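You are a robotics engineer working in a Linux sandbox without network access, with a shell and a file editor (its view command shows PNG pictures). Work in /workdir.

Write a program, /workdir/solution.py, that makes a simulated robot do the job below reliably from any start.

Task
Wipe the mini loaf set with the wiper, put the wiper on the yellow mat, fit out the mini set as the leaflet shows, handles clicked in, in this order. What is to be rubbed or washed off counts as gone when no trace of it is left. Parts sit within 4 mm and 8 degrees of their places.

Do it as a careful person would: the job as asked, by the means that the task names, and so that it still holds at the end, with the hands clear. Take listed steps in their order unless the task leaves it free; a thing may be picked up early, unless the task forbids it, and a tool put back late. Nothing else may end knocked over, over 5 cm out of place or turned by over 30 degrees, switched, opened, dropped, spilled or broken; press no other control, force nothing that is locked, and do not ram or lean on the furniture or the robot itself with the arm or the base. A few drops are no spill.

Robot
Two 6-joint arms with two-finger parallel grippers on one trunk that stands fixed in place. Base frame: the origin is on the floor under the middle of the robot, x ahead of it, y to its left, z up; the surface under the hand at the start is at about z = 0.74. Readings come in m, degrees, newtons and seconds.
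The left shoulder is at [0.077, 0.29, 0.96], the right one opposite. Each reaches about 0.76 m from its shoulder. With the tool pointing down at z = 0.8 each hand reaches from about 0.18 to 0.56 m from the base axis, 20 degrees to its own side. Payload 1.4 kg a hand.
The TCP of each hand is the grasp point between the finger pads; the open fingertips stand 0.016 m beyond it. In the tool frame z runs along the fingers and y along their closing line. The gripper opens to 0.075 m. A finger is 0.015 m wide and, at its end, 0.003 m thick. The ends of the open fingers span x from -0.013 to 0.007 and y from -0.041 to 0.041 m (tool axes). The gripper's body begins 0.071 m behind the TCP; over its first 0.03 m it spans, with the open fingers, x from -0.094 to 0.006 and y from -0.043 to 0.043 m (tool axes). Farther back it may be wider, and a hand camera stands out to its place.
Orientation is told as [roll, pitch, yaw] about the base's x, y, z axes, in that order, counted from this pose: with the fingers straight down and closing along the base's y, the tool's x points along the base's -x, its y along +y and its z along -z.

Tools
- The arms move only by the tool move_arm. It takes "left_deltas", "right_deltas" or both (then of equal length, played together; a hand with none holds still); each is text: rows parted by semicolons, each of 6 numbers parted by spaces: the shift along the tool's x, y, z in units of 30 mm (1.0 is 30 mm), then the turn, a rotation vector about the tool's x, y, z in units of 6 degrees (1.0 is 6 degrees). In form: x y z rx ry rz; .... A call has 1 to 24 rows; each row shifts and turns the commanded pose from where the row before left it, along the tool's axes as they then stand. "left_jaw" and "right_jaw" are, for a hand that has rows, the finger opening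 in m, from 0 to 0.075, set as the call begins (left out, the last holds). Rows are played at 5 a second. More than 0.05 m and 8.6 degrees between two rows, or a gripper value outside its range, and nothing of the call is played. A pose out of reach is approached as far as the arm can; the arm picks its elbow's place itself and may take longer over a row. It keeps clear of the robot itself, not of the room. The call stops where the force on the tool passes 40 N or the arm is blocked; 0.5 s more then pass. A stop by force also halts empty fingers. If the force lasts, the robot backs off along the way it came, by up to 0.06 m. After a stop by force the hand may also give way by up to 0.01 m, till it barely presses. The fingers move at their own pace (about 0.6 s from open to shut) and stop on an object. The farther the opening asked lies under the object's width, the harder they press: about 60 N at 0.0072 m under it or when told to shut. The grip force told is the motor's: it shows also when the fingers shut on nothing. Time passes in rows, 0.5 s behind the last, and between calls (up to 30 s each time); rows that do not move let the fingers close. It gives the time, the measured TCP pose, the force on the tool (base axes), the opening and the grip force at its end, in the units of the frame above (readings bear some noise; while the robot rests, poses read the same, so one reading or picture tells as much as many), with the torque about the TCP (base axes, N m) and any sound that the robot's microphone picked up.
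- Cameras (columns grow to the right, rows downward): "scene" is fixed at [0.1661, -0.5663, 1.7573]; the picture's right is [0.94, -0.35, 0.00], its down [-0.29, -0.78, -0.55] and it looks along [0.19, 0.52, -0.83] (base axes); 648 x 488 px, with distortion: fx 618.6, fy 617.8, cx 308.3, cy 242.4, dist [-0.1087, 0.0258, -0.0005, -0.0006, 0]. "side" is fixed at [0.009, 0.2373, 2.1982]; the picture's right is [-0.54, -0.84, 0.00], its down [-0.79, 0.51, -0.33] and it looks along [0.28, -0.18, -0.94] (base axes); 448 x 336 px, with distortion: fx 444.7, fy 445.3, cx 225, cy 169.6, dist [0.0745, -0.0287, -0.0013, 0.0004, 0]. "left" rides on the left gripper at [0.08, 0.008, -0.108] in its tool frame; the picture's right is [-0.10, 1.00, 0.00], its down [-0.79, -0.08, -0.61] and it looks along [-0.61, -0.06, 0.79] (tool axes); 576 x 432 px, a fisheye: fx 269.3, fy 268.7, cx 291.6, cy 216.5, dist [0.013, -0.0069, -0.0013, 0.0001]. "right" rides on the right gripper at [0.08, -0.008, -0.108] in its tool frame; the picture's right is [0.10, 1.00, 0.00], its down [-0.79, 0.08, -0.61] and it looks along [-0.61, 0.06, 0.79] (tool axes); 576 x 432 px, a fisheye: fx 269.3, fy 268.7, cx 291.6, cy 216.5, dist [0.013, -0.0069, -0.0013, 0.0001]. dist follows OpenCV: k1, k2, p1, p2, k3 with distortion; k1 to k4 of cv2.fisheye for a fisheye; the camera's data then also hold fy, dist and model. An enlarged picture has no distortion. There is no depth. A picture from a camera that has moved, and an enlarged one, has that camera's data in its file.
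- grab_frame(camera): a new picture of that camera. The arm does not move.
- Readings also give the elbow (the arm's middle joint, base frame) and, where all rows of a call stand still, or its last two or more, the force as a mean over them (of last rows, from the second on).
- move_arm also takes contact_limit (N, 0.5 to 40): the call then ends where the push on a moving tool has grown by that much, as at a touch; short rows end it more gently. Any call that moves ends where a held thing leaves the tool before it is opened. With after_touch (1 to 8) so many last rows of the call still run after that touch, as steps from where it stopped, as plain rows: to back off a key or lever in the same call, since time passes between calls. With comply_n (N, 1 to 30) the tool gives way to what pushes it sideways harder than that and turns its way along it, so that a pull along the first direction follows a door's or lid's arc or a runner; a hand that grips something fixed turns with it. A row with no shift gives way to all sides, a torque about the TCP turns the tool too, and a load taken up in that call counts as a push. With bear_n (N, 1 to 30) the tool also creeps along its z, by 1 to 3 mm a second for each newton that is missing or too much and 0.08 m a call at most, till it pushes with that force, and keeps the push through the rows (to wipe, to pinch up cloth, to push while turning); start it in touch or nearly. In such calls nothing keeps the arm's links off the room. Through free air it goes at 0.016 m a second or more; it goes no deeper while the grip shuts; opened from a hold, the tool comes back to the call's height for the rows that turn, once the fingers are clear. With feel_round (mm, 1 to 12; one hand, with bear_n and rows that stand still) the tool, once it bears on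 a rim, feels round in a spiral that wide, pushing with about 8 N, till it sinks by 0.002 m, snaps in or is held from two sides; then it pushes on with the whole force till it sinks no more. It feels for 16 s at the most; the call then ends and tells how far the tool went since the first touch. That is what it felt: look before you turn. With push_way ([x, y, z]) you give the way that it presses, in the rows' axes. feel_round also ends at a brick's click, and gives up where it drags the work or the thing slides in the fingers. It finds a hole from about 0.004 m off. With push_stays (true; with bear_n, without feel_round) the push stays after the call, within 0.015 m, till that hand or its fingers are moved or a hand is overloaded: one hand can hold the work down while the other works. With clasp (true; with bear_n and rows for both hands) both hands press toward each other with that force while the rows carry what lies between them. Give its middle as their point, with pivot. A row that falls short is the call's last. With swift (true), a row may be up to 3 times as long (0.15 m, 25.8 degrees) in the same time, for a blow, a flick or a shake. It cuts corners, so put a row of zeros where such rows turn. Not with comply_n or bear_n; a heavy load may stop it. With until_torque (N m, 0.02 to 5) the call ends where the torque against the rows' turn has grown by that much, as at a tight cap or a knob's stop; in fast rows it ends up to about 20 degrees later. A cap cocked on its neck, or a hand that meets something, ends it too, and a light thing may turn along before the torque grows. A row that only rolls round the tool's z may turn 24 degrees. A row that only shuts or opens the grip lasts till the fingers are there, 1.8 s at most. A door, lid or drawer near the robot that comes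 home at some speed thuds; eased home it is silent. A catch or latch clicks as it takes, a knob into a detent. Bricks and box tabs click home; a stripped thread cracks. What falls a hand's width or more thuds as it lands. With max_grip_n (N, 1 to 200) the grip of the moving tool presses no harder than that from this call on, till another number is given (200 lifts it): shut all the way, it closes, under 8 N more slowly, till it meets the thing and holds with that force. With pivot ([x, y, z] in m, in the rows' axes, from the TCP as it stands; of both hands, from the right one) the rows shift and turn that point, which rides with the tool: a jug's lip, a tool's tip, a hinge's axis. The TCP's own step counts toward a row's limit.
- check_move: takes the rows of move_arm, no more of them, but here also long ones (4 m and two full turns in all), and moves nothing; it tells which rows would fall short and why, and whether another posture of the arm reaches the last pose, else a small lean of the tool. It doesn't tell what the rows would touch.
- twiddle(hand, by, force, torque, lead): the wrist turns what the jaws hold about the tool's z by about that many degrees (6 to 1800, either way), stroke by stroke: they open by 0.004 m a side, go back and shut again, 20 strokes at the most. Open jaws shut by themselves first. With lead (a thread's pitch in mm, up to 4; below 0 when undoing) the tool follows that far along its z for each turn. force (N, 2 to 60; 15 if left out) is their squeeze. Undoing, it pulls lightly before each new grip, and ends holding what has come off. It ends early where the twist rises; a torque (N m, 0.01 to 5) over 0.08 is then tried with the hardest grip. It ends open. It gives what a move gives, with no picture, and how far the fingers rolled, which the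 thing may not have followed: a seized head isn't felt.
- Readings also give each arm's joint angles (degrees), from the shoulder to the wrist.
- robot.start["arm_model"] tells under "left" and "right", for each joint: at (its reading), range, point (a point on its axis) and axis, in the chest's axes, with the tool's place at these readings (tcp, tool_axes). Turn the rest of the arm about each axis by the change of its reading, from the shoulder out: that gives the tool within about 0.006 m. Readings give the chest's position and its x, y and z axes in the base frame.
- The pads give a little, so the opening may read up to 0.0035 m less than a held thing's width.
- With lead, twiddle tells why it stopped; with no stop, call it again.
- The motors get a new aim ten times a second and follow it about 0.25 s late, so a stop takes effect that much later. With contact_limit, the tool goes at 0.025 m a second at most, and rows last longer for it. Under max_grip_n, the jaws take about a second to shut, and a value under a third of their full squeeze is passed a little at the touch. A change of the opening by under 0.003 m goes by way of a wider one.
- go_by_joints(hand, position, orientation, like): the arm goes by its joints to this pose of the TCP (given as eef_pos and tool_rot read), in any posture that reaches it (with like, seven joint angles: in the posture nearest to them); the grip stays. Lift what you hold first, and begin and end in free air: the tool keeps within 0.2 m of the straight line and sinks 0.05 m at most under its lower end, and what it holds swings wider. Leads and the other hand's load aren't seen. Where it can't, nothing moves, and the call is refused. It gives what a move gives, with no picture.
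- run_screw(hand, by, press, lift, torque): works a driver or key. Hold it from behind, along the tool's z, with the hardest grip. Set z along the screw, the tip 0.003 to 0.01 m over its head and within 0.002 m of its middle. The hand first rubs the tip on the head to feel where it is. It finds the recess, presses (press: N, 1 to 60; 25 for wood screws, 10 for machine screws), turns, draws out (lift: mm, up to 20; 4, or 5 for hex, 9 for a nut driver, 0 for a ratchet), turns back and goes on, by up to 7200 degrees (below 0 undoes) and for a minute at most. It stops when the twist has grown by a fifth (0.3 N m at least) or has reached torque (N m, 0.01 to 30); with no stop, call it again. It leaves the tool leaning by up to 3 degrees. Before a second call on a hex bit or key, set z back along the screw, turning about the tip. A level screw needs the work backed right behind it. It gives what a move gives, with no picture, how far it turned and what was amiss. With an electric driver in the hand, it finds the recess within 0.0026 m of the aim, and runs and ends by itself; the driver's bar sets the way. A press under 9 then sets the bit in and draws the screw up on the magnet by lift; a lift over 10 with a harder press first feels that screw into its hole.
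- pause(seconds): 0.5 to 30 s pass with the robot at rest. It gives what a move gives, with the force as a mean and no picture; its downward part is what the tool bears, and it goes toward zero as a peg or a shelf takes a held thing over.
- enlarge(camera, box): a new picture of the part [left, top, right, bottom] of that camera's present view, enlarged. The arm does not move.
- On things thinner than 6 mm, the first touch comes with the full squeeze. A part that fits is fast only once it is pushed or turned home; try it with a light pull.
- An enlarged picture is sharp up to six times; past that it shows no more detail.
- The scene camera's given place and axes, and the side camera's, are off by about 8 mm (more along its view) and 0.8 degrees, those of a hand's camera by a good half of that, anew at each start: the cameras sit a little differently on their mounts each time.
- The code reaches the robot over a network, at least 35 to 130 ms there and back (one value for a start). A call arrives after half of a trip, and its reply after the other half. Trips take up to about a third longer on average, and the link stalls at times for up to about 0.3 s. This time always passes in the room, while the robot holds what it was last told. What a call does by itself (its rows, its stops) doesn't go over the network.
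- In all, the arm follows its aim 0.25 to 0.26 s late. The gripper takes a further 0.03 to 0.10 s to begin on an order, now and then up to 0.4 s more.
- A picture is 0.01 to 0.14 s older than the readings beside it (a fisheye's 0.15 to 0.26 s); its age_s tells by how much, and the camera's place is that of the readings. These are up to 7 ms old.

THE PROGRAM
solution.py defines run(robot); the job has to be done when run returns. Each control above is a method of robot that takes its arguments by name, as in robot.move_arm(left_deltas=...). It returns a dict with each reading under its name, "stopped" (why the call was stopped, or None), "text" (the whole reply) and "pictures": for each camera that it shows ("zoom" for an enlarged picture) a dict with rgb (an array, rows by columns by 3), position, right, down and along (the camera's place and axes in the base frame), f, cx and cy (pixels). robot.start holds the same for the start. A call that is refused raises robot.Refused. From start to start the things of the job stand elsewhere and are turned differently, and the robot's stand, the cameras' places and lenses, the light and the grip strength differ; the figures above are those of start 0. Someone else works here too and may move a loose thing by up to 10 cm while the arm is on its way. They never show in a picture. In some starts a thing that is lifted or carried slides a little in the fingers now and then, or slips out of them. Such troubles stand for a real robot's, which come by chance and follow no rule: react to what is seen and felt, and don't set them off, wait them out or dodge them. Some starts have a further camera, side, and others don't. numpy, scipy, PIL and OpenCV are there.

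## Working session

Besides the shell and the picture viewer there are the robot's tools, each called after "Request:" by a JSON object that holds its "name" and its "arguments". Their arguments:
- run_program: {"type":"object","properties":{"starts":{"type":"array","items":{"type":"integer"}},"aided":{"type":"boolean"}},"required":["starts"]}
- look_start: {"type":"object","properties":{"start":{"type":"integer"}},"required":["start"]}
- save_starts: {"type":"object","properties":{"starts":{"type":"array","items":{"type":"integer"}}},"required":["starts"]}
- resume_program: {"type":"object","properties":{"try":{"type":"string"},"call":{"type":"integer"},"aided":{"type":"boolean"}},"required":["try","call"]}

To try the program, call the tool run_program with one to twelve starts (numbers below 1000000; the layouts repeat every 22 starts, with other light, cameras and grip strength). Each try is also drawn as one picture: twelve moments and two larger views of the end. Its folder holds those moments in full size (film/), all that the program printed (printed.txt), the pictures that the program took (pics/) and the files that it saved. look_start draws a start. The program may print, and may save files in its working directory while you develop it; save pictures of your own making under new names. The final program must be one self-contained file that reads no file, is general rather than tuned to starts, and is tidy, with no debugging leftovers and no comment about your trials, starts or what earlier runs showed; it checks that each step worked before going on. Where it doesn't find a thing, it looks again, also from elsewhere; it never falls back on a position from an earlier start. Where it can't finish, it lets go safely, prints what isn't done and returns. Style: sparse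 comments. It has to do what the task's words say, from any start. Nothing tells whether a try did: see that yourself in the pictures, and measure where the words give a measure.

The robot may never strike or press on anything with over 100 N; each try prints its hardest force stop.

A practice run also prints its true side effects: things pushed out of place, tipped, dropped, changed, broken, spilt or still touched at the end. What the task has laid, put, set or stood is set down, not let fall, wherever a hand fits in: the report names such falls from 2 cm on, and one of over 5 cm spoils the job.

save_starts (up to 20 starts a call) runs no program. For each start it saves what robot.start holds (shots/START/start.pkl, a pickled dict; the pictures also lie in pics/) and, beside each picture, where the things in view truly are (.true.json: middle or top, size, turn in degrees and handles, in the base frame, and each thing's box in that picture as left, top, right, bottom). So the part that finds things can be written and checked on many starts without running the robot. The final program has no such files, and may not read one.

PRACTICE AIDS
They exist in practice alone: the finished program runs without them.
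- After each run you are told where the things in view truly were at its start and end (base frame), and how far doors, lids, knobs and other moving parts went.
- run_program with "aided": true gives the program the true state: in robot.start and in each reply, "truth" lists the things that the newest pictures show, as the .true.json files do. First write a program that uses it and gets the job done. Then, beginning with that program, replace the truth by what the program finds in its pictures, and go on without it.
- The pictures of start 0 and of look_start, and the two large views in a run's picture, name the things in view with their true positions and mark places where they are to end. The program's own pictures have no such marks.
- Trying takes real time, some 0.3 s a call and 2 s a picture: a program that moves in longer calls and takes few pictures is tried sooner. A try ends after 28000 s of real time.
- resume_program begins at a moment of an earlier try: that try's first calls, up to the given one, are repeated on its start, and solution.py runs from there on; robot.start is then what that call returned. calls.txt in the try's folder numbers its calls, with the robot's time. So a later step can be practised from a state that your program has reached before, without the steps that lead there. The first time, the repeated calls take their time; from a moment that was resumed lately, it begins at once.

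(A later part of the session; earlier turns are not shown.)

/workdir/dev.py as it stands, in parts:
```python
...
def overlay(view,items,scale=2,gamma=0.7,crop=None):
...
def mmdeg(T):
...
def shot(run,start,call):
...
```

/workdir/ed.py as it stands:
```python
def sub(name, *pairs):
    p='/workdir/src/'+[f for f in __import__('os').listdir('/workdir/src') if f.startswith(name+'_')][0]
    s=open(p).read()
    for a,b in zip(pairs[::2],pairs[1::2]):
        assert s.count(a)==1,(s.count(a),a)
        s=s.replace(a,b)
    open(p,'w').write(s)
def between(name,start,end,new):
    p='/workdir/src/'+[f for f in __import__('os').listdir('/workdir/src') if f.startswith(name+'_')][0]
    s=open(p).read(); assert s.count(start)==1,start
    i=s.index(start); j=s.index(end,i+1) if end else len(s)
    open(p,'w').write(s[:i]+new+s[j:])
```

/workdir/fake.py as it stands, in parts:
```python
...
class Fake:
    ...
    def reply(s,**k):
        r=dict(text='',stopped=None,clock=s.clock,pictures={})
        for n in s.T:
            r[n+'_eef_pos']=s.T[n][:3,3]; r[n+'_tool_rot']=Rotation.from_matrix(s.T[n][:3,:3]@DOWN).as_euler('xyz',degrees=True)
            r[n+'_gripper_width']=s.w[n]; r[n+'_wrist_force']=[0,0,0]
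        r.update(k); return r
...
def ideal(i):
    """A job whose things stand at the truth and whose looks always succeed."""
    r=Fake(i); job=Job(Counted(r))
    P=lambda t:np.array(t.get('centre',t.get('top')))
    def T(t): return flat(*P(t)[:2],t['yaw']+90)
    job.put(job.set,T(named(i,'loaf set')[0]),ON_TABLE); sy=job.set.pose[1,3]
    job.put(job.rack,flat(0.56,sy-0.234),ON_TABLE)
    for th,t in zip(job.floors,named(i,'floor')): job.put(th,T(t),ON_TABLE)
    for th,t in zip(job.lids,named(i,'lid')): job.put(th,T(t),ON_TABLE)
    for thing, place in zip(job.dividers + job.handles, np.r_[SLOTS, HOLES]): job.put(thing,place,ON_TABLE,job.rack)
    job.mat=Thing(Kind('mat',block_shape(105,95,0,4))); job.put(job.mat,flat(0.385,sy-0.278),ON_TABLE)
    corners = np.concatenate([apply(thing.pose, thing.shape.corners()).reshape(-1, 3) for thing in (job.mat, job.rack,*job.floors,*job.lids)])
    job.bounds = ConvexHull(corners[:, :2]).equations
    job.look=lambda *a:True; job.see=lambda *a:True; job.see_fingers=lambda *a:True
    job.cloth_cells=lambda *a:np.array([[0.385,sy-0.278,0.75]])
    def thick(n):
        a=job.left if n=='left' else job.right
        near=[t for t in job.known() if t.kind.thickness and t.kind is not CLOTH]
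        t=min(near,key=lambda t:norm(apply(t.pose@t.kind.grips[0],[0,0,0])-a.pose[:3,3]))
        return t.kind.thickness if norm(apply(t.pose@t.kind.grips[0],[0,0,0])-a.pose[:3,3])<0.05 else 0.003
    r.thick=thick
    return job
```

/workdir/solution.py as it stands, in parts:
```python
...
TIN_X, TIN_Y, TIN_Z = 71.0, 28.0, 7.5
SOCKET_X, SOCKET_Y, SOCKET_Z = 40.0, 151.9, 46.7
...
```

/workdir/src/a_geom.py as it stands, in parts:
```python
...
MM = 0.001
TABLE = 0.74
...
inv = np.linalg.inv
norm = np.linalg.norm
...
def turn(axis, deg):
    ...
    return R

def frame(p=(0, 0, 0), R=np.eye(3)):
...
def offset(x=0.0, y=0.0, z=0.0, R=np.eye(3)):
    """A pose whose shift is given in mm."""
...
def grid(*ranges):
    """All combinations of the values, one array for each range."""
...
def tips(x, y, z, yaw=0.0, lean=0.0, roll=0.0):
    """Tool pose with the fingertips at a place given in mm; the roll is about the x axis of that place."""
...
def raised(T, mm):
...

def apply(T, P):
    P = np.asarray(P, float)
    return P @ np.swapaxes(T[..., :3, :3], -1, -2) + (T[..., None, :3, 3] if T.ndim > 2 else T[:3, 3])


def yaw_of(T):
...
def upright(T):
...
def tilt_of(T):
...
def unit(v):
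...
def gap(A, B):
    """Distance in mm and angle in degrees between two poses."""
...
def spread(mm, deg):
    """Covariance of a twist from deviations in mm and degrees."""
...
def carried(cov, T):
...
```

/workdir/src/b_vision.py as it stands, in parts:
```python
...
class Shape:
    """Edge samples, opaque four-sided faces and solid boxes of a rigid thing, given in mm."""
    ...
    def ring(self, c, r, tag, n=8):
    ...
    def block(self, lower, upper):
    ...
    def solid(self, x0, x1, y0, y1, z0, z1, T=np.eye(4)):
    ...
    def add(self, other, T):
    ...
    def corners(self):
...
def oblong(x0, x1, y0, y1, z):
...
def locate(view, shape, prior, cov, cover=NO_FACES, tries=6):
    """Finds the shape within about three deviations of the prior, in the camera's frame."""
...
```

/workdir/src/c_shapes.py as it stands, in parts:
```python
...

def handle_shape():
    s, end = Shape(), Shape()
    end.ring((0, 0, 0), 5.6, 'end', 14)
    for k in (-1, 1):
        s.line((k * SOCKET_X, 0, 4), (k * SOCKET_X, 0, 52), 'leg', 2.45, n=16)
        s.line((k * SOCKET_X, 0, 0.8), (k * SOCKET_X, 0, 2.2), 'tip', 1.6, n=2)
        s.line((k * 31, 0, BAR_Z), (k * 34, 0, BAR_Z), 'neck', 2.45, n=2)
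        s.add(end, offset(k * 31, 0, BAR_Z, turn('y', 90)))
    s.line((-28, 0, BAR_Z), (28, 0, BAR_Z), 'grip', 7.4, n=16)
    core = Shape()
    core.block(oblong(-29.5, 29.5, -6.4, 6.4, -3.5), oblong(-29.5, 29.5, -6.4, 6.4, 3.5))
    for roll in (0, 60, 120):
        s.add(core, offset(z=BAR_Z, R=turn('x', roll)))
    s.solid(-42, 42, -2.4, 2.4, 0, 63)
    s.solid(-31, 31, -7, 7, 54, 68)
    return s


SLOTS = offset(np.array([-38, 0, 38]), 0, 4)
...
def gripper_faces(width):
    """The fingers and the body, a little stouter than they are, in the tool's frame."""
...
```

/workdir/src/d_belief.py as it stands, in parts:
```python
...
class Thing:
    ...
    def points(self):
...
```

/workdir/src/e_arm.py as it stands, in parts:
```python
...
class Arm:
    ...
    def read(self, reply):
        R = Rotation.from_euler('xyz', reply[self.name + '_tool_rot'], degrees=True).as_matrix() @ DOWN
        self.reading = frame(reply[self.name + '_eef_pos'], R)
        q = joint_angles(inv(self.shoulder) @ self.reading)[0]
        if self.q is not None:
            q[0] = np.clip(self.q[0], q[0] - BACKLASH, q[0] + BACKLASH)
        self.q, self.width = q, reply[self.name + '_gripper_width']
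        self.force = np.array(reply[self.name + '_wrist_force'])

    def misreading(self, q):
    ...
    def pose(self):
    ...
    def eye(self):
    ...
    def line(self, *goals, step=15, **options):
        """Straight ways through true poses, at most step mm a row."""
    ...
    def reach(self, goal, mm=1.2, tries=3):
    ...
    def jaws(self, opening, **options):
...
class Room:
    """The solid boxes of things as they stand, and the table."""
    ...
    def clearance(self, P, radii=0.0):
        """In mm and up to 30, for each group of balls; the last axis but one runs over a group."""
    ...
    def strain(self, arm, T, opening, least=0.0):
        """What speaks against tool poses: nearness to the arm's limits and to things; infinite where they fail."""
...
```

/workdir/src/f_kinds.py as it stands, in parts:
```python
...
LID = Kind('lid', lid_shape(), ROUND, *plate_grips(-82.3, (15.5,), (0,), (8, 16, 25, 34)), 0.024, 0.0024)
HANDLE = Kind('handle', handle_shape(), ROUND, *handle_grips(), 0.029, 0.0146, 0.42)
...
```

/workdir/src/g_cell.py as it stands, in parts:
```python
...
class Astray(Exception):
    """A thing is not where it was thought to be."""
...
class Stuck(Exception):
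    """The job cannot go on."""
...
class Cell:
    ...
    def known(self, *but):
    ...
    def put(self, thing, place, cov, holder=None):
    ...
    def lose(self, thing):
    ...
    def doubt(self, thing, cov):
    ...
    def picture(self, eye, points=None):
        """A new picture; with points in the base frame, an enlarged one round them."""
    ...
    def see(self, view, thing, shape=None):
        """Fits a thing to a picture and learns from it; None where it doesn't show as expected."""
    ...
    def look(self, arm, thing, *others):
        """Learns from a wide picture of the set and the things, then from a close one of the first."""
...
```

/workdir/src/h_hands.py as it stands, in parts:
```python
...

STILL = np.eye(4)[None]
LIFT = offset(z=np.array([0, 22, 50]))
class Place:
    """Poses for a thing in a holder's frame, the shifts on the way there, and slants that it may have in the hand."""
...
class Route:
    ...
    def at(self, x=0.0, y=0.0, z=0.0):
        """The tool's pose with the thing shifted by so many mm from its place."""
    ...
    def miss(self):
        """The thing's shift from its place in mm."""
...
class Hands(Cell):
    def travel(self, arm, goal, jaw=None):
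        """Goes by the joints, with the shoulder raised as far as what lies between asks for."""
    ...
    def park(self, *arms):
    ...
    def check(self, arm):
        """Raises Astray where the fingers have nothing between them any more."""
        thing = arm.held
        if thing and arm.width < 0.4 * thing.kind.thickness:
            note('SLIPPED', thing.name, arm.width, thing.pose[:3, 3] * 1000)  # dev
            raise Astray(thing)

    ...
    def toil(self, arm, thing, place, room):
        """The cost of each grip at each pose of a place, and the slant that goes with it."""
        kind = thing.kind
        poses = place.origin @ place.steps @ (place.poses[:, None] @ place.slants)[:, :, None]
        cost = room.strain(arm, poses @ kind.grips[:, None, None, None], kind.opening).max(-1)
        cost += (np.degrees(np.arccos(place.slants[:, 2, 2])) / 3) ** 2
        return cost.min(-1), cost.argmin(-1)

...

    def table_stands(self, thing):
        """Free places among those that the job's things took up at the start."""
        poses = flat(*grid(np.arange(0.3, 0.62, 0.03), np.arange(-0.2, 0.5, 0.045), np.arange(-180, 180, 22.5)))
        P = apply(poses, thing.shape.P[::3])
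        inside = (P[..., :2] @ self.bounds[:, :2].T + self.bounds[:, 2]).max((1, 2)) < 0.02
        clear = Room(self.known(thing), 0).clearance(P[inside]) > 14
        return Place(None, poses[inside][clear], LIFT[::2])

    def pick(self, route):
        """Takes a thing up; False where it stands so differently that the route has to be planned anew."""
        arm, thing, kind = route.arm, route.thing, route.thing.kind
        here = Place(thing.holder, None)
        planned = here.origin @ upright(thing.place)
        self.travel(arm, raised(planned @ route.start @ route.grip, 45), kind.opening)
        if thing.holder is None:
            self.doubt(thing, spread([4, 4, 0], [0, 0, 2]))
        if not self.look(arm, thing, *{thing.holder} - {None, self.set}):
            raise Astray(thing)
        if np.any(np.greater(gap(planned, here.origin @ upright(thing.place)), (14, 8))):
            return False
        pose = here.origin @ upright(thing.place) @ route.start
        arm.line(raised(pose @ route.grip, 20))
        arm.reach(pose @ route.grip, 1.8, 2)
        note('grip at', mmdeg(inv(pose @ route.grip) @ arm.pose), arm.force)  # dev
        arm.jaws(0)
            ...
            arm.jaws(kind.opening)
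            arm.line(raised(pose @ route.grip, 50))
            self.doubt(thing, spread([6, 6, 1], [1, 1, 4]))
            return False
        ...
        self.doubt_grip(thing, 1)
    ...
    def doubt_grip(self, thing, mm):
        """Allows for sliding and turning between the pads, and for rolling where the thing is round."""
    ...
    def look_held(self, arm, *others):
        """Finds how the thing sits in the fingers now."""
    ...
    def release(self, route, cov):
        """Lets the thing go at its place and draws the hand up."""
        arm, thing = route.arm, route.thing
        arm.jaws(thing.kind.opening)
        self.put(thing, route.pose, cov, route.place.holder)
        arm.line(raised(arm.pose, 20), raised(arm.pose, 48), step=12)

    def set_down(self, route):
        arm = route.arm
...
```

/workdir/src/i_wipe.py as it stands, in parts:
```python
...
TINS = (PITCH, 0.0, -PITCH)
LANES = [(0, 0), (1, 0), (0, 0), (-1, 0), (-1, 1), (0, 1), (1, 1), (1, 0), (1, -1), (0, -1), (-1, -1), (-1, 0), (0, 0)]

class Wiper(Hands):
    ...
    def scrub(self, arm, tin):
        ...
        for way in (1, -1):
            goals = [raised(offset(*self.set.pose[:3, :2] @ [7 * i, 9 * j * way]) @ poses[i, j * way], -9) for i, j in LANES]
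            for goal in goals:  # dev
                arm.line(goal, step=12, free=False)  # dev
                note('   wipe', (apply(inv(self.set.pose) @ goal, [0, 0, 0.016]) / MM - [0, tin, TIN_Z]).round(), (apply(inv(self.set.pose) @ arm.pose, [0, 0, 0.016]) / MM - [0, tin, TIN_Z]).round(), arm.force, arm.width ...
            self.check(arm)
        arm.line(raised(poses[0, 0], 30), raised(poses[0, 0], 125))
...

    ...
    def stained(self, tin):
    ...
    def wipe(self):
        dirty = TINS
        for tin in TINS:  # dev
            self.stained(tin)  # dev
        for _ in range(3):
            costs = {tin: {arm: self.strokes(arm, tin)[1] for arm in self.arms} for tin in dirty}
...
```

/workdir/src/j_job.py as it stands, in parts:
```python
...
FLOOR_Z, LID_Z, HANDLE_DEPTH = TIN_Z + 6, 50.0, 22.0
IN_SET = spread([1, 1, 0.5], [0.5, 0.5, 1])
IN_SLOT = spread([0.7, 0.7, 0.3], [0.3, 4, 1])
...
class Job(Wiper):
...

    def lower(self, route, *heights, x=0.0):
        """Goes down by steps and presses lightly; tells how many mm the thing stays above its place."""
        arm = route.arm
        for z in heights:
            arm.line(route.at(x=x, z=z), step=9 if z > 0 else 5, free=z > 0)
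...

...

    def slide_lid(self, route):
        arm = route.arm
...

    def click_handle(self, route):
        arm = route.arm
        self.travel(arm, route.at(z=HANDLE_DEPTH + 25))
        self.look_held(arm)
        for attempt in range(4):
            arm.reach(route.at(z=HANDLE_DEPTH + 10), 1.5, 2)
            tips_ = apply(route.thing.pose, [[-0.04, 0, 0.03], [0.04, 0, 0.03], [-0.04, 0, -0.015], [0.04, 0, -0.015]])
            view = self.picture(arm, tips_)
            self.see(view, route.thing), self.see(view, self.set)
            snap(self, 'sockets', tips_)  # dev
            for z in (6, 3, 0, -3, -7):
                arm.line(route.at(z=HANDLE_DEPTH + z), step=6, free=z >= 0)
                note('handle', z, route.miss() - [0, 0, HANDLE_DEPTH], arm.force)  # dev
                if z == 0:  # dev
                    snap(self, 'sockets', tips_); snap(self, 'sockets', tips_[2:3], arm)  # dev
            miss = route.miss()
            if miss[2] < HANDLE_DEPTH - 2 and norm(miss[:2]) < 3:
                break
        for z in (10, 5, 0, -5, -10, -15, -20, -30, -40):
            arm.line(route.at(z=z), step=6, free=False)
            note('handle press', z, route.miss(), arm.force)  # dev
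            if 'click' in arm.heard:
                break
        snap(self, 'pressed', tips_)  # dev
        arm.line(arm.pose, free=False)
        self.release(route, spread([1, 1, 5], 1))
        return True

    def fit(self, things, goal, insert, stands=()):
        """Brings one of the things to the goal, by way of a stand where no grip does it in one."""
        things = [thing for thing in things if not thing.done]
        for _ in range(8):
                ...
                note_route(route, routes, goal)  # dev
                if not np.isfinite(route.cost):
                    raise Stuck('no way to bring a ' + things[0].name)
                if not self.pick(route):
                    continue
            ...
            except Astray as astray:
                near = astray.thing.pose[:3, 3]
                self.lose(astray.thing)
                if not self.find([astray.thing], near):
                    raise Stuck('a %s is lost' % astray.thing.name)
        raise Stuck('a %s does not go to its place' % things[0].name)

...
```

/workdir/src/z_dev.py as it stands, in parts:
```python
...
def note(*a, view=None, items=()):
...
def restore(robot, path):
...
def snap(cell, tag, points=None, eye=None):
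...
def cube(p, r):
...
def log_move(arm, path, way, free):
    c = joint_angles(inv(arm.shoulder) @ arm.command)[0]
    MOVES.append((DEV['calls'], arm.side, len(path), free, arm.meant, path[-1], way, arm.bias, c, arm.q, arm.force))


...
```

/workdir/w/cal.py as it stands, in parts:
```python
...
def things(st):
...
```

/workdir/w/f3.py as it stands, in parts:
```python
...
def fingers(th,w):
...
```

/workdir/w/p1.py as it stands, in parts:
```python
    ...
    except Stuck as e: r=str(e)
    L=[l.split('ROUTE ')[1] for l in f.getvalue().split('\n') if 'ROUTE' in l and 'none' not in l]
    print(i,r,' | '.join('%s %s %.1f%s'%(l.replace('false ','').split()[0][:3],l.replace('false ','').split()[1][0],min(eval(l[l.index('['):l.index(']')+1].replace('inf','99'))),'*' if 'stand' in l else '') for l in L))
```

View /workdir/tmp/a.png

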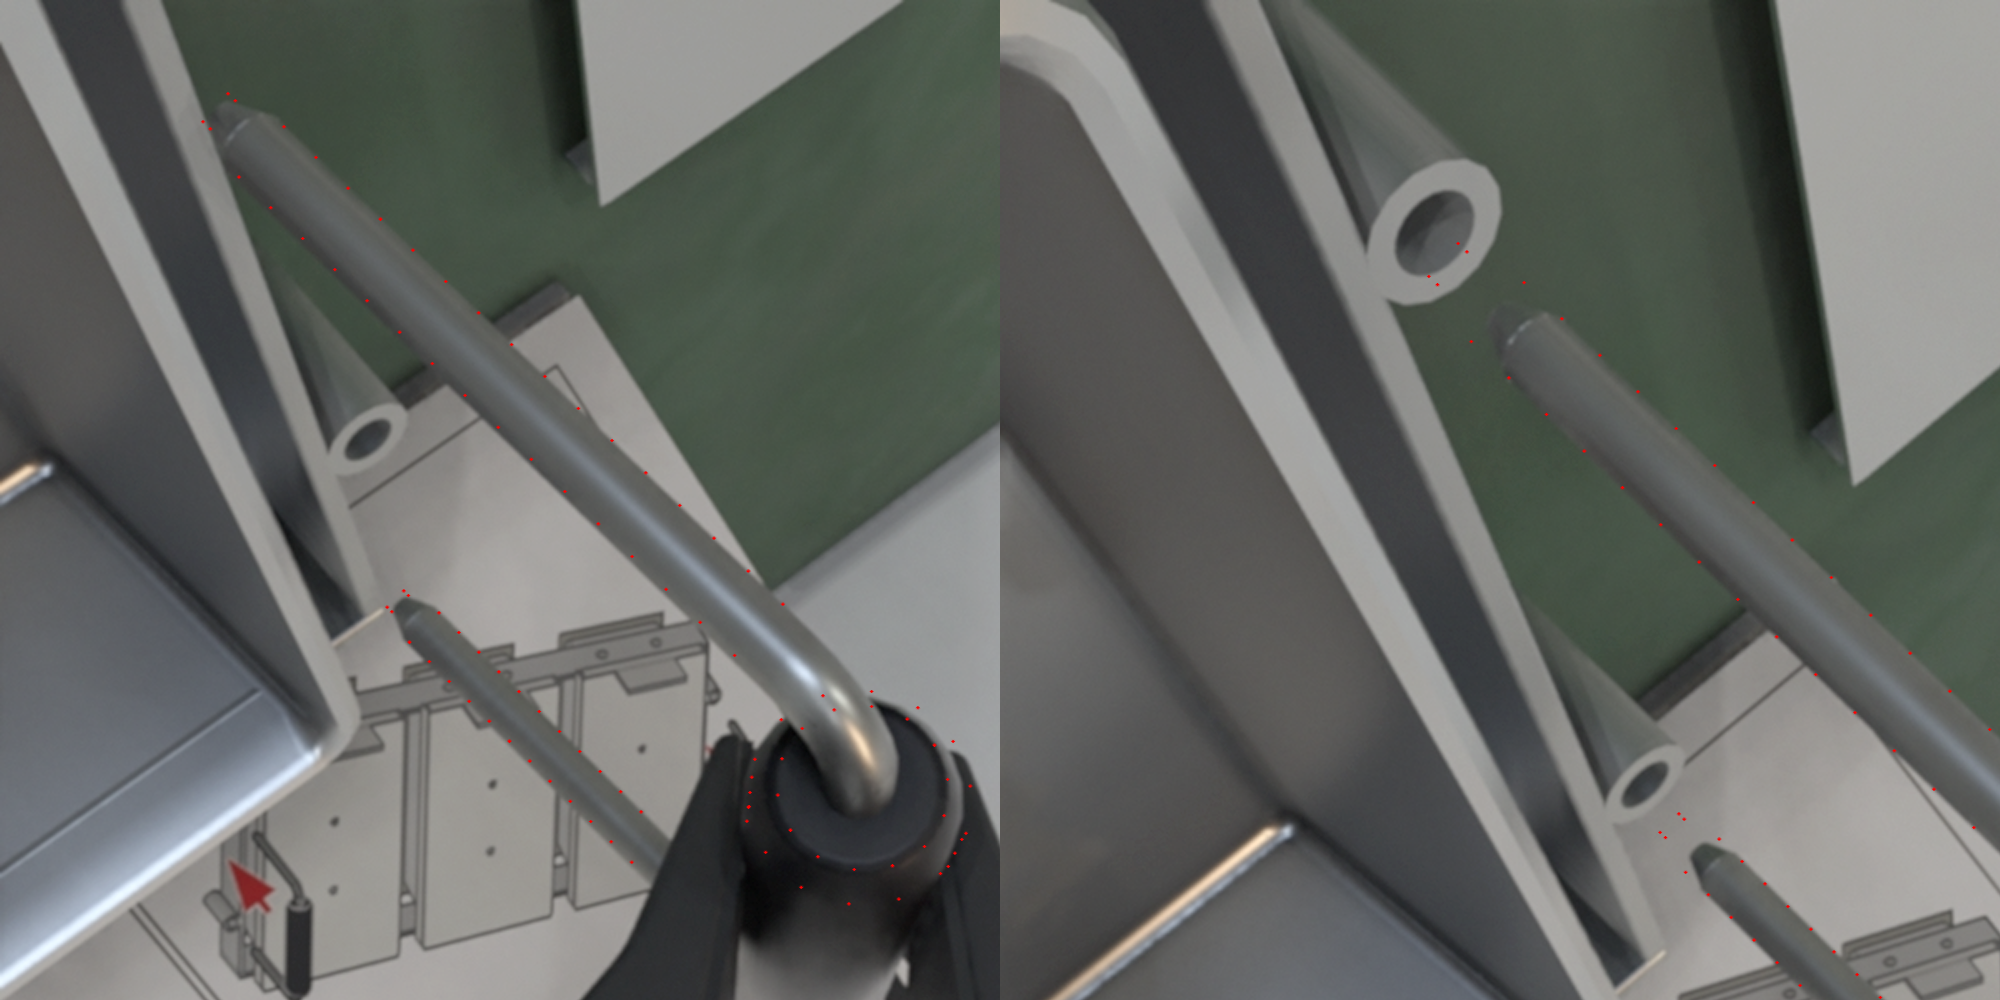

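```bash
cd /workdir && cat > w/h4.py <<'EOF'
from fake import *
def shape(rl=2.35,rt=1.0,zb=60.6,re=5.6,xe=31,zc=3.2):
    s, end = Shape(), Shape()
    end.ring((0, 0, 0), re, 'end', 20)
    for k in (-1, 1):
        s.line((k * SOCKET_X, 0, 4), (k * SOCKET_X, 0, 52), 'leg', rl, n=12)
        s.ring((k * SOCKET_X, 0, 0), rt, 'tip', 16)
        s.ring((k * SOCKET_X, 0, zc), rl, 'cone', 10)
        s.block(oblong(k*40-.6,k*40+.6,-.6,.6,0),oblong(k*40-1.7,k*40+1.7,-1.7,1.7,zc))
        s.block(oblong(k*40-1.7,k*40+1.7,-1.7,1.7,zc),oblong(k*40-1.6,k*40+1.6,-1.6,1.6,55))
        s.add(end, offset(k * xe, 0, zb, turn('y', 90)))
    s.line((-28, 0, zb), (28, 0, zb), 'grip', 7.4, n=12)
    core = Shape()
    core.block(oblong(-29.5, 29.5, -6.0, 6.0, -3.3), oblong(-29.5, 29.5, -6.0, 6.0, 3.3))
    for roll in (0, 60, 120): s.add(core, offset(z=zb, R=turn('x', roll)))
    return s
job=restore(None,'017_start7/ck116.pkl'); arm=job.right
g=HANDLE.grips[np.argmin(norm(apply(HANDLE.grips,[[0,0,0.016]])[:,0]*1000-[-1.41,7.07,53.53],axis=1)+norm(HANDLE.grips[:,:3,2]-[0.62,0.56,-0.56],axis=1))]
V=[shot(17,7,n) for n in (40,44,57)]
out=[]
for k in (dict(),dict(zb=60),dict(zb=61.2),dict(zc=2.6),dict(zc=3.8),dict(rt=1.3),dict(rl=2.45),dict(re=5.4),dict(re=5.8)):
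  for v in V[:1]:
    v.cover=apply(inv(arm.eye),gripper_faces(0.014))
    cov=carried(spread([2,0.3,2],[0.3,2.6,0.3]),g@offset(z=10))+carried(spread(0,[4,0,0]),offset(z=BAR_Z))+spread(0.3,0.1)
    P=inv(arm.eye)@inv(g); s=shape(**k)
    f=locate(v,s,P,cov)
    print(k,round(f.score,2),f.count,round(f.off,1),mmdeg(inv(P)@f.T))
    if k==dict(): 
        im=overlay(v,[(s,f.T,(0,0,255))],scale=4,gamma=0.8); out=[im[100:500,300:700],im[1050:1450,650:1050],cv2.resize(im[1250:2050,1300:2100],(400,400),interpolation=cv2.INTER_AREA)]
cv2.imwrite('tmp/a.png',np.hstack(out))
EOF
./py w/h4.py
```

```text
{} 0.61 102 2.3 [ 0.91 -2.37 -1.19 -3.73 -0.6   0.17]
{'zb': 60} 0.61 102 2.3 [-0.13 -2.6  -0.6  -3.83 -0.4   0.26]
{'zb': 61.2} 0.59 101 3.1 [ 2.83 -1.97 -2.26 -3.63 -0.98  0.  ]
{'zc': 2.6} 0.59 101 2.5 [ 2.16 -2.11 -1.76 -3.74 -0.71  0.07]
{'zc': 3.8} 0.57 102 2.8 [-0.07 -2.6  -0.91 -3.71 -0.82  0.28]
{'rt': 1.3} 0.58 103 2.2 [ 1.8  -2.13 -1.36 -3.67 -0.57  0.09]
{'rl': 2.45} 0.5 101 2.7 [ 2.46 -2.02 -2.01 -3.59 -0.81  0.04]
{'re': 5.4} 0.65 101 2.5 [ 1.61 -2.18 -1.6  -3.54 -0.78  0.12]
{'re': 5.8} 0.61 103 2.3 [ 1.34 -2.3  -1.4  -3.78 -0.62  0.14]
```

View /workdir/tmp/a.png

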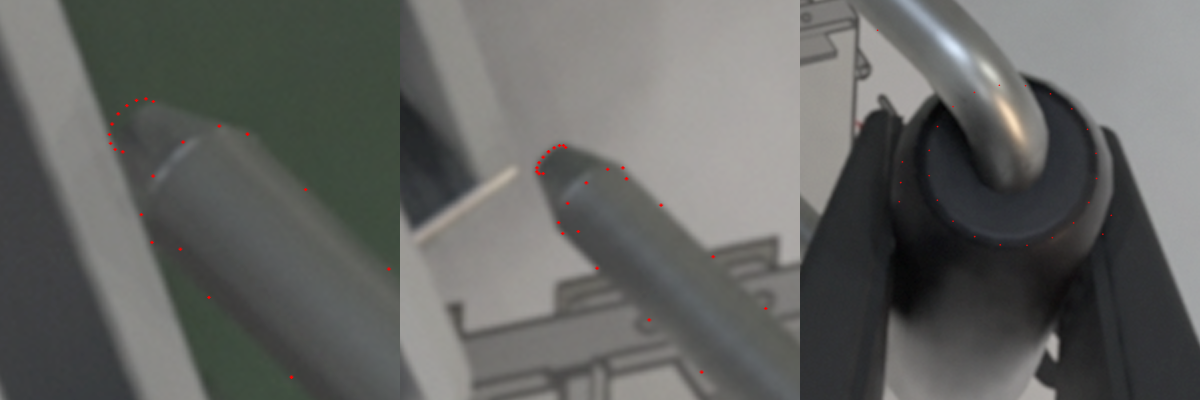

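```bash
cd /workdir && python3 - <<'EOF'
from ed import *
between('c',"def handle_shape","SLOTS =","""def handle_shape():
    s, end, core = Shape(), Shape(), Shape()
    end.ring((0, 0, 0), 5.5, 'end', 20)
    core.block(oblong(-29.5, 29.5, -6, 6, -3.3), oblong(-29.5, 29.5, -6, 6, 3.3))
    for x in (-SOCKET_X, SOCKET_X):
        s.line((x, 0, 4), (x, 0, 52), 'leg', 2.35, n=12)
        s.ring((x, 0, 0), 1.0, 'tip', 16)
        s.block(oblong(x - 0.6, x + 0.6, -0.6, 0.6, 0), oblong(x - 1.7, x + 1.7, -1.7, 1.7, 3))
        s.add(end, offset(31 * np.sign(x), 0, BAR_Z, turn('y', 90)))
    s.line((-28, 0, BAR_Z), (28, 0, BAR_Z), 'grip', 7.4, n=12)
    for roll in (0, 60, 120):
        s.add(core, offset(z=BAR_Z, R=turn('x', roll)))
    s.solid(-42, 42, -2.4, 2.4, 0, 63)
    s.solid(-31, 31, -7, 7, 54, 68)
    return s


""")
sub('a',"def apply(T, P):",'''def backed(T, mm):
    """A tool pose drawn up within the plane between its fingers."""
    closing = T[..., :3, 1]
    return frame(unit([0, 0, 1] - closing * closing[..., 2:]) * mm * MM) @ T


def apply(T, P):''')
sub('h',"""        cost = room.strain(arm, poses @ kind.grips[:, None, None, None], kind.opening).max(-1)
""","""        poses = poses @ kind.grips[:, None, None, None]
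        if kind is HANDLE:
            poses = np.concatenate([poses, backed(poses[..., :1, :, :], np.array([[20], [45]]))], -3)
        cost = room.strain(arm, poses, kind.opening).max(-1)
""","raised(planned @ route.start @ route.grip, 45)","backed(planned @ route.start @ route.grip, 45)",
"arm.line(raised(pose @ route.grip, 20))","arm.line(backed(pose @ route.grip, 20))",
"""            arm.line(raised(pose @ route.grip, 50))
            self.doubt""","""            arm.line(backed(pose @ route.grip, 50))
            self.doubt""",
"arm.line(raised(arm.pose, 20), raised(arm.pose, 48), step=12)","arm.line(backed(arm.pose, 20), backed(arm.pose, 48), step=12)",
"""        arm.jaws(thing.kind.opening)
        self.put(thing, route.pose""","""        arm.line(arm.pose, step=8, free=False)
        arm.jaws(thing.kind.opening)
        self.put(thing, route.pose""",
"""    def set_down(self""",'''    def drag(self, lid):
        """Draws a lid within reach, with two fingertips pressed on its top."""
        room, opening = self.room(lid), 0.05
        x, yaw, lean = grid((-20, 10, 35, 60), np.arange(-180, 180, 15), (20, 30, 38, 45))
        touches = tips(x, 0, 9.4 + 6 * np.sin(np.radians(lean)), yaw, lean)
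        touches = touches[(np.abs(apply(touches, [[0, 0.03, 0.016], [0, -0.03, 0.016]])[..., 0]) < 0.075).all(1)]
        dx, dy, spin = grid(np.arange(-300, 1, 30), np.arange(-90, 91, 30), (-30, 0, 30))
        ways = offset(np.outer(dx, (0, 0.33, 0.67, 1)), np.outer(dy, (0, 0.33, 0.67, 1))) @ upright(lid.pose)
        ways = ways @ offset(R=turn('z', np.outer(spin, (0, 0.33, 0.67, 1))))
        clear = Room(self.known(lid), 0).clearance(apply(ways, lid.shape.P[::3]))
        fine = (clear[:, 1:] > np.minimum(clear[:, :1], 12) - 1).all(1) & self.on_bench(lid, ways[:, -1])
        ways, effort, found = ways[fine], (np.hypot(dx, dy) / 60 + np.abs(spin) / 30)[fine], []
        for arm in self.arms:
            after = (self.toil(arm, lid, Place(None, ways[:, -1], LIFT[::2]), room)[0] + lid.kind.cost[:, None]).min(0)
            cost = room.strain(arm, ways @ touches[:, None, None], opening).max(-1) + 3 * after + effort
            cost += norm(touches[:, :2, 3], axis=1)[:, None] / 0.04
            t, w = np.unravel_index(cost.argmin(), cost.shape)
            found.append((cost[t, w], arm, touches[t], ways[w]))
        cost, arm, touch, way = min(found, key=lambda entry: entry[0])
        note('DRAG', arm.name, cost, apply(touch, [0, 0, 0.016]) * 1000, 180 - tilt_of(touch), way[0, :2, 3] * 1000, way[-1, :2, 3] * 1000, yaw_of(way[0]), yaw_of(way[-1]))  # dev
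        if not np.isfinite(cost):
            raise Stuck('a lid is out of reach')
        self.travel(arm, raised(way[0] @ touch, 45), opening)
        self.doubt(lid, spread([4, 4, 0], [0, 0, 2]))
        if not self.look(arm, lid):
            raise Astray(lid)
        if gap(way[0], lid.pose)[0] < 12:
            arm.line(raised(way[0] @ touch, 5), step=12)
            arm.line(raised(way[0] @ touch, -20), step=8, free=False)
            note('drag press', arm.force, (arm.pose - way[0] @ touch)[:3, 3] * 1000)  # dev
            start = arm.pose
            arm.line(*raised(way[1:] @ touch, -20), step=12, free=False)
            note('dragged', arm.force, (arm.pose - way[-1] @ touch)[:3, 3] * 1000)  # dev
            self.put(lid, upright(arm.pose @ inv(start) @ way[0]), spread([8, 8, 0.3], [0.1, 0.1, 5]))
            lid.place[2, 3] = TABLE
            arm.line(arm.pose, raised(arm.pose, 60), free=False)
            if not self.look(arm, lid):
                raise Astray(lid)

    def set_down(self''',
"""        P = apply(poses, thing.shape.P[::3])
        inside = (P[..., :2] @ self.bounds[:, :2].T + self.bounds[:, 2]).max((1, 2)) < 0.02
        clear = Room(self.known(thing), 0).clearance(P[inside]) > 14
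        return Place(None, poses[inside][clear], LIFT[::2])
""","""        poses = poses[self.on_bench(thing, poses)]
        return Place(None, poses[Room(self.known(thing), 0).clearance(apply(poses, thing.shape.P[::3])) > 14], LIFT[::2])
""",
"""    def table_stands(self, thing):
        \"\"\"Free places among those that the job's things took up at the start.\"\"\"
""","""    def on_bench(self, thing, poses):
        \"\"\"Whether a thing at these poses keeps to the ground that the job's things took up at the start.\"\"\"
        P = apply(poses, thing.shape.corners().reshape(-1, 3))
        return (P[..., :2] @ self.bounds[:, :2].T + self.bounds[:, 2]).max((1, 2)) < 0.02

    def table_stands(self, thing):
""",
"""        if thing and arm.width < 0.4 * thing.kind.thickness:
""","""        if thing and (arm.width < 0.4 * thing.kind.thickness or 'left the tool' in arm.heard):
""",
"""        for z in heights:""" if 0 else "STILL = np.eye(4)[None]","STILL = np.eye(4)[None]")
between('j',"    def click_handle","    def fit(self","""    def click_handle(self, route):
        arm, handle = route.arm, route.thing
        self.travel(arm, route.at(z=HANDLE_DEPTH + 25))
        self.look_held(arm)
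        for x, y in ((0, 0), (0, 0), (2, 0), (-2, 0), (0, 2), (0, -2), (3.5, 0), (-3.5, 0)):
            arm.reach(route.at(x, y, HANDLE_DEPTH + 8), 1.5, 2)
            self.check(arm)
            self.doubt_grip(handle, 0.7)
            view = self.picture(arm, np.r_[handle.points(), handle.points() - [0, 0, 0.014]])
            self.see(view, handle)
            self.see(view, self.set)
            if self.lower(route, *np.add(HANDLE_DEPTH, (4, 1)), x=x, y=y) < 99 and self.press(route, 6, x, y) > HANDLE_DEPTH - 6:
                continue
            for z in (-8, -20, -30, -40, -50, -62, -75):
                sunk = self.press(route, z)
                if 'snap' in arm.heard:
                    self.press(route, z - 10)  # dev
                    self.release(route, IN_SET)
                    return 'pop' not in arm.heard
                if sunk < -14:
                    break
            arm.line(arm.pose, raised(arm.pose, 15), free=False)
        raise Stuck('a handle does not click in')

    def press(self, route, z, x=0.0, y=0.0):
        route.arm.line(route.at(x, y, z), step=5, free=False)
        note('press', route.thing.name, z, route.miss(), route.arm.force)  # dev
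        self.check(route.arm)
        return route.miss()[2]

""")
between('j',"    def lower(self","    def slide_lid","""    def lower(self, route, *heights, x=0.0, y=0.0):
        for z in heights:
            route.arm.line(route.at(x, y, z), step=9)
            note('lower', route.thing.name, z, route.miss(), route.arm.force)  # dev
            self.check(route.arm)
        return 0

    def seat_floor(self, route):
        self.travel(route.arm, route.at(z=62))
        self.look_held(route.arm)
        self.lower(route, 25, 8)
        left = self.press(route, -4)
        self.release(route, IN_SET)
        return left < 4

    def seat_divider(self, route):
        arm = route.arm
        self.travel(arm, route.at(z=53))
        self.look_held(arm)
        for x in (0, 1.8, -1.8, 3.6, -3.6):
            self.lower(route, 32, 25, 20, x=x)
            if self.press(route, -4, x) < 13:
                break
        self.release(route, IN_SLOT)
        return True

""")
sub('j',"""                if not np.isfinite(route.cost):
                    raise Stuck('no way to bring a ' + things[0].name)
""","""                if route.cost > 14 and things[0].kind is LID:
                    self.drag(min(things, key=lambda lid: lid.pose[0, 3]))
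                    continue
                if not np.isfinite(route.cost):
                    raise Stuck('no way to bring a ' + things[0].name)
""","""                near = astray.thing.pose[:3, 3]
""","""                near = astray.thing.pose[:3, 3]
                if isinstance(astray.thing.holder, Arm):  # dev
                    arm = astray.thing.holder; self.lose(astray.thing); arm.line(backed(arm.pose, 70), jaw=0.03); snap(self, 'slipped', None, arm); self.park(arm); snap(self, 'slipped', cube(near, 0.09))  # dev
                    raise Stuck('slipped')  # dev
""")
sub('i',"""LANES = [(0, 0), (1, 0), (0, 0), (-1, 0), (-1, 1), (0, 1), (1, 1), (1, 0), (1, -1), (0, -1), (-1, -1), (-1, 0), (0, 0)]""",
"""ACROSS = [1, 0, -1, 0, 1, 0, -1]
LANES = [(1, 0), (0, 0), (-1, 0), (-1, 1), (0, 1), *[(1, j) for j in ACROSS], (0, -1), *[(-1, -j) for j in ACROSS], (0, 0)]""",
"""[7 * i, 9 * j * way]""","""[12 * i, 14 * j * way]""",
"""            for goal in goals:  # dev
                arm.line(goal, step=12, free=False)  # dev
                note('   wipe', (apply(inv(self.set.pose) @ goal, [0, 0, 0.016]) / MM - [0, tin, TIN_Z]).round(), (apply(inv(self.set.pose) @ arm.pose, [0, 0, 0.016]) / MM - [0, tin, TIN_Z]).round(), arm.force, arm.width)  # dev
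""","""            arm.line(*goals, step=14, free=False)
            note('wiped', arm.force, arm.width)  # dev
""","""        for tin in TINS:  # dev
            self.stained(tin)  # dev
""","")
sub('e',"""        self.force = np.array(reply[self.name + '_wrist_force'])
""","""        self.force, self.torque = np.array(reply[self.name + '_wrist_force']), np.array(reply[self.name + '_torque'])  # dev
""")
sub('z',"arm.q, arm.force))","arm.q, np.r_[arm.force, arm.torque]))")
EOF
sed -i "s/r\[n+'_wrist_force'\]=\[0,0,0\]/r[n+'_wrist_force']=r[n+'_torque']=[0,0,0]/; s/r=dict(text=''/r=dict(text='clock snap'/" fake.py
sed -i 's/^    job.cloth_cells=/    job.press=lambda route,z,x=0,y=0: (route.arm.line(route.at(x,y,max(z,0))),max(z,0))[1]\n    job.cloth_cells=/' fake.py
sed -i "s/if 'ROUTE' in l and 'none' not in l\]/if 'ROUTE' in l and 'none' not in l]; [print('   ',l) for l in f.getvalue().split('\\\\n') if 'DRAG' in l]/" w/p1.py
(./py w/p1.py 2 5 8 9 0 > tmp/p1a.txt &  ./py w/p1.py 12 16 19 20 11 > tmp/p1b.txt; wait); cat tmp/p1a.txt tmp/p1b.txt | sed 's/flo .* div [lr] [0-9.]* |//'
```

```text
    200 286s DRAG left 4.8871247662237645 [10.    0.   13.64] 45.0 [709. 343.] [469. 343.] 170.0 170.0
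2 ok  lid l 6.6* | lid l 0.2 | lid l 6.5* | lid l 0.3 | lid l 0.1 | han r 2.3 | han r 0.1
    474 285s DRAG left 3.67240369769376 [-20.     0.    13.64] 45.0 [650. 269.] [470. 329.] 163.0 163.0
5 ok  lid l 8.1* | lid r 1.8 | lid l 6.4* | lid r 0.1 | lid l 1.1 | han r 1.0 | han r 0.1
    738 267s DRAG left 1.320149650888242 [10.    0.   13.09] 38.0 [662. 378.] [602. 348.] 11.0 11.0
8 ok  lid l 0.2 | lid l 6.5* | lid l 0.3 | lid l 0.1 | han r 2.3 | han r 0.1
    994 255s DRAG left 4.849106741320958 [10.    0.   13.64] 45.0 [692. 405.] [512. 375.] -162.00000000000003 -132.00000000000003
9 ok  lid l 5.1 | lid l 6.7* | lid l 0.3 | lid l 6.5* | lid r 0.1 | han l 2.3 | han r 0.1
0 ok  lid l 8.1* | lid r 1.8 | lid l 6.5* | lid r 0.1 | lid l 6.6* | lid r 0.1 | han r 1.0 | han r 0.1
    186 262s DRAG left 3.010126037525381 [-20.     0.    13.64] 45.0 [640. 457.] [490. 457.] 160.0 160.0
12 ok  lid l 1.4 | lid l 6.5* | lid l 0.3 | lid l 0.1 | han l 1.0 | han r 0.1
    462 286s DRAG left 3.853095901263179 [-20.     0.    13.64] 45.0 [653. 297.] [473. 327.] 169.0 169.0
16 ok  lid l 8.1* | lid r 1.8 | lid l 6.4* | lid r 0.1 | lid l 0.8 | han r 1.0 | han r 0.1
    740 290s DRAG left 4.015819821129537 [-20.     0.    13.64] 45.0 [660. 380.] [450. 380.] 178.0 178.0
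19 ok  lid l 10.6* | lid l 0.1 | lid l 6.6* | lid l 0.3 | lid l 0.1 | han r 2.3 | han r 0.1
    995 252s DRAG left 4.016474472509183 [-20.     0.    13.64] 45.0 [657. 273.] [447. 243.] 160.0 160.0
20 ok  lid l 7.1* | lid r 0.8 | lid l 6.5* | lid r 0.1 | lid l 6.3* | lid r 0.1 | han r 0.5 | han r 0.1
11 ok  lid l 1.4 | lid l 6.5* | lid l 0.3 | lid l 8.2* | lid r 0.8 | han l 1.0 | han r 0.1
```

```bash
cd /workdir; ls; wc -l src/*.py; cat mk; cat lg; cat w/r1.py
```

```text
__pycache__
dev.py
ed.py
fake.py
lg
mk
mont.py
old
pics
py
runs
shots
solution.py
src
start0
tmp
w
  128 src/a_geom.py
  294 src/b_vision.py
  165 src/c_shapes.py
   81 src/d_belief.py
  218 src/e_arm.py
   53 src/f_kinds.py
  165 src/g_cell.py
  273 src/h_hands.py
  145 src/i_wipe.py
  176 src/j_job.py
  149 src/z_dev.py
 1847 total
#!/bin/bash
cd /workdir; cat src/[a-z]_*.py "$@" > solution.py; python3 -m py_compile solution.py && wc -l solution.py
#!/bin/bash
# lg RUN START [from-pattern] : the log without routine lines
f=$(ls -d /workdir/runs/$(printf %03d $1)_start$2)/log.txt
sed -n "/${3:-^}/,\$p" $f | grep -vE '^ +(File|~|\^)|^    [a-z(]|^$' | grep -vE "${HIDE:-zzzz}" | cut -c1-${W:-170}


def run(robot):
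    i = which(robot)
    staged(robot, ['survey', note_truth] + {3: ['fit_floors', 'fit_dividers'], 4: ['fit_lids'], 7: ['fit_handles'], 6: ['fit_handles']}.get(i, ['wipe']))
```

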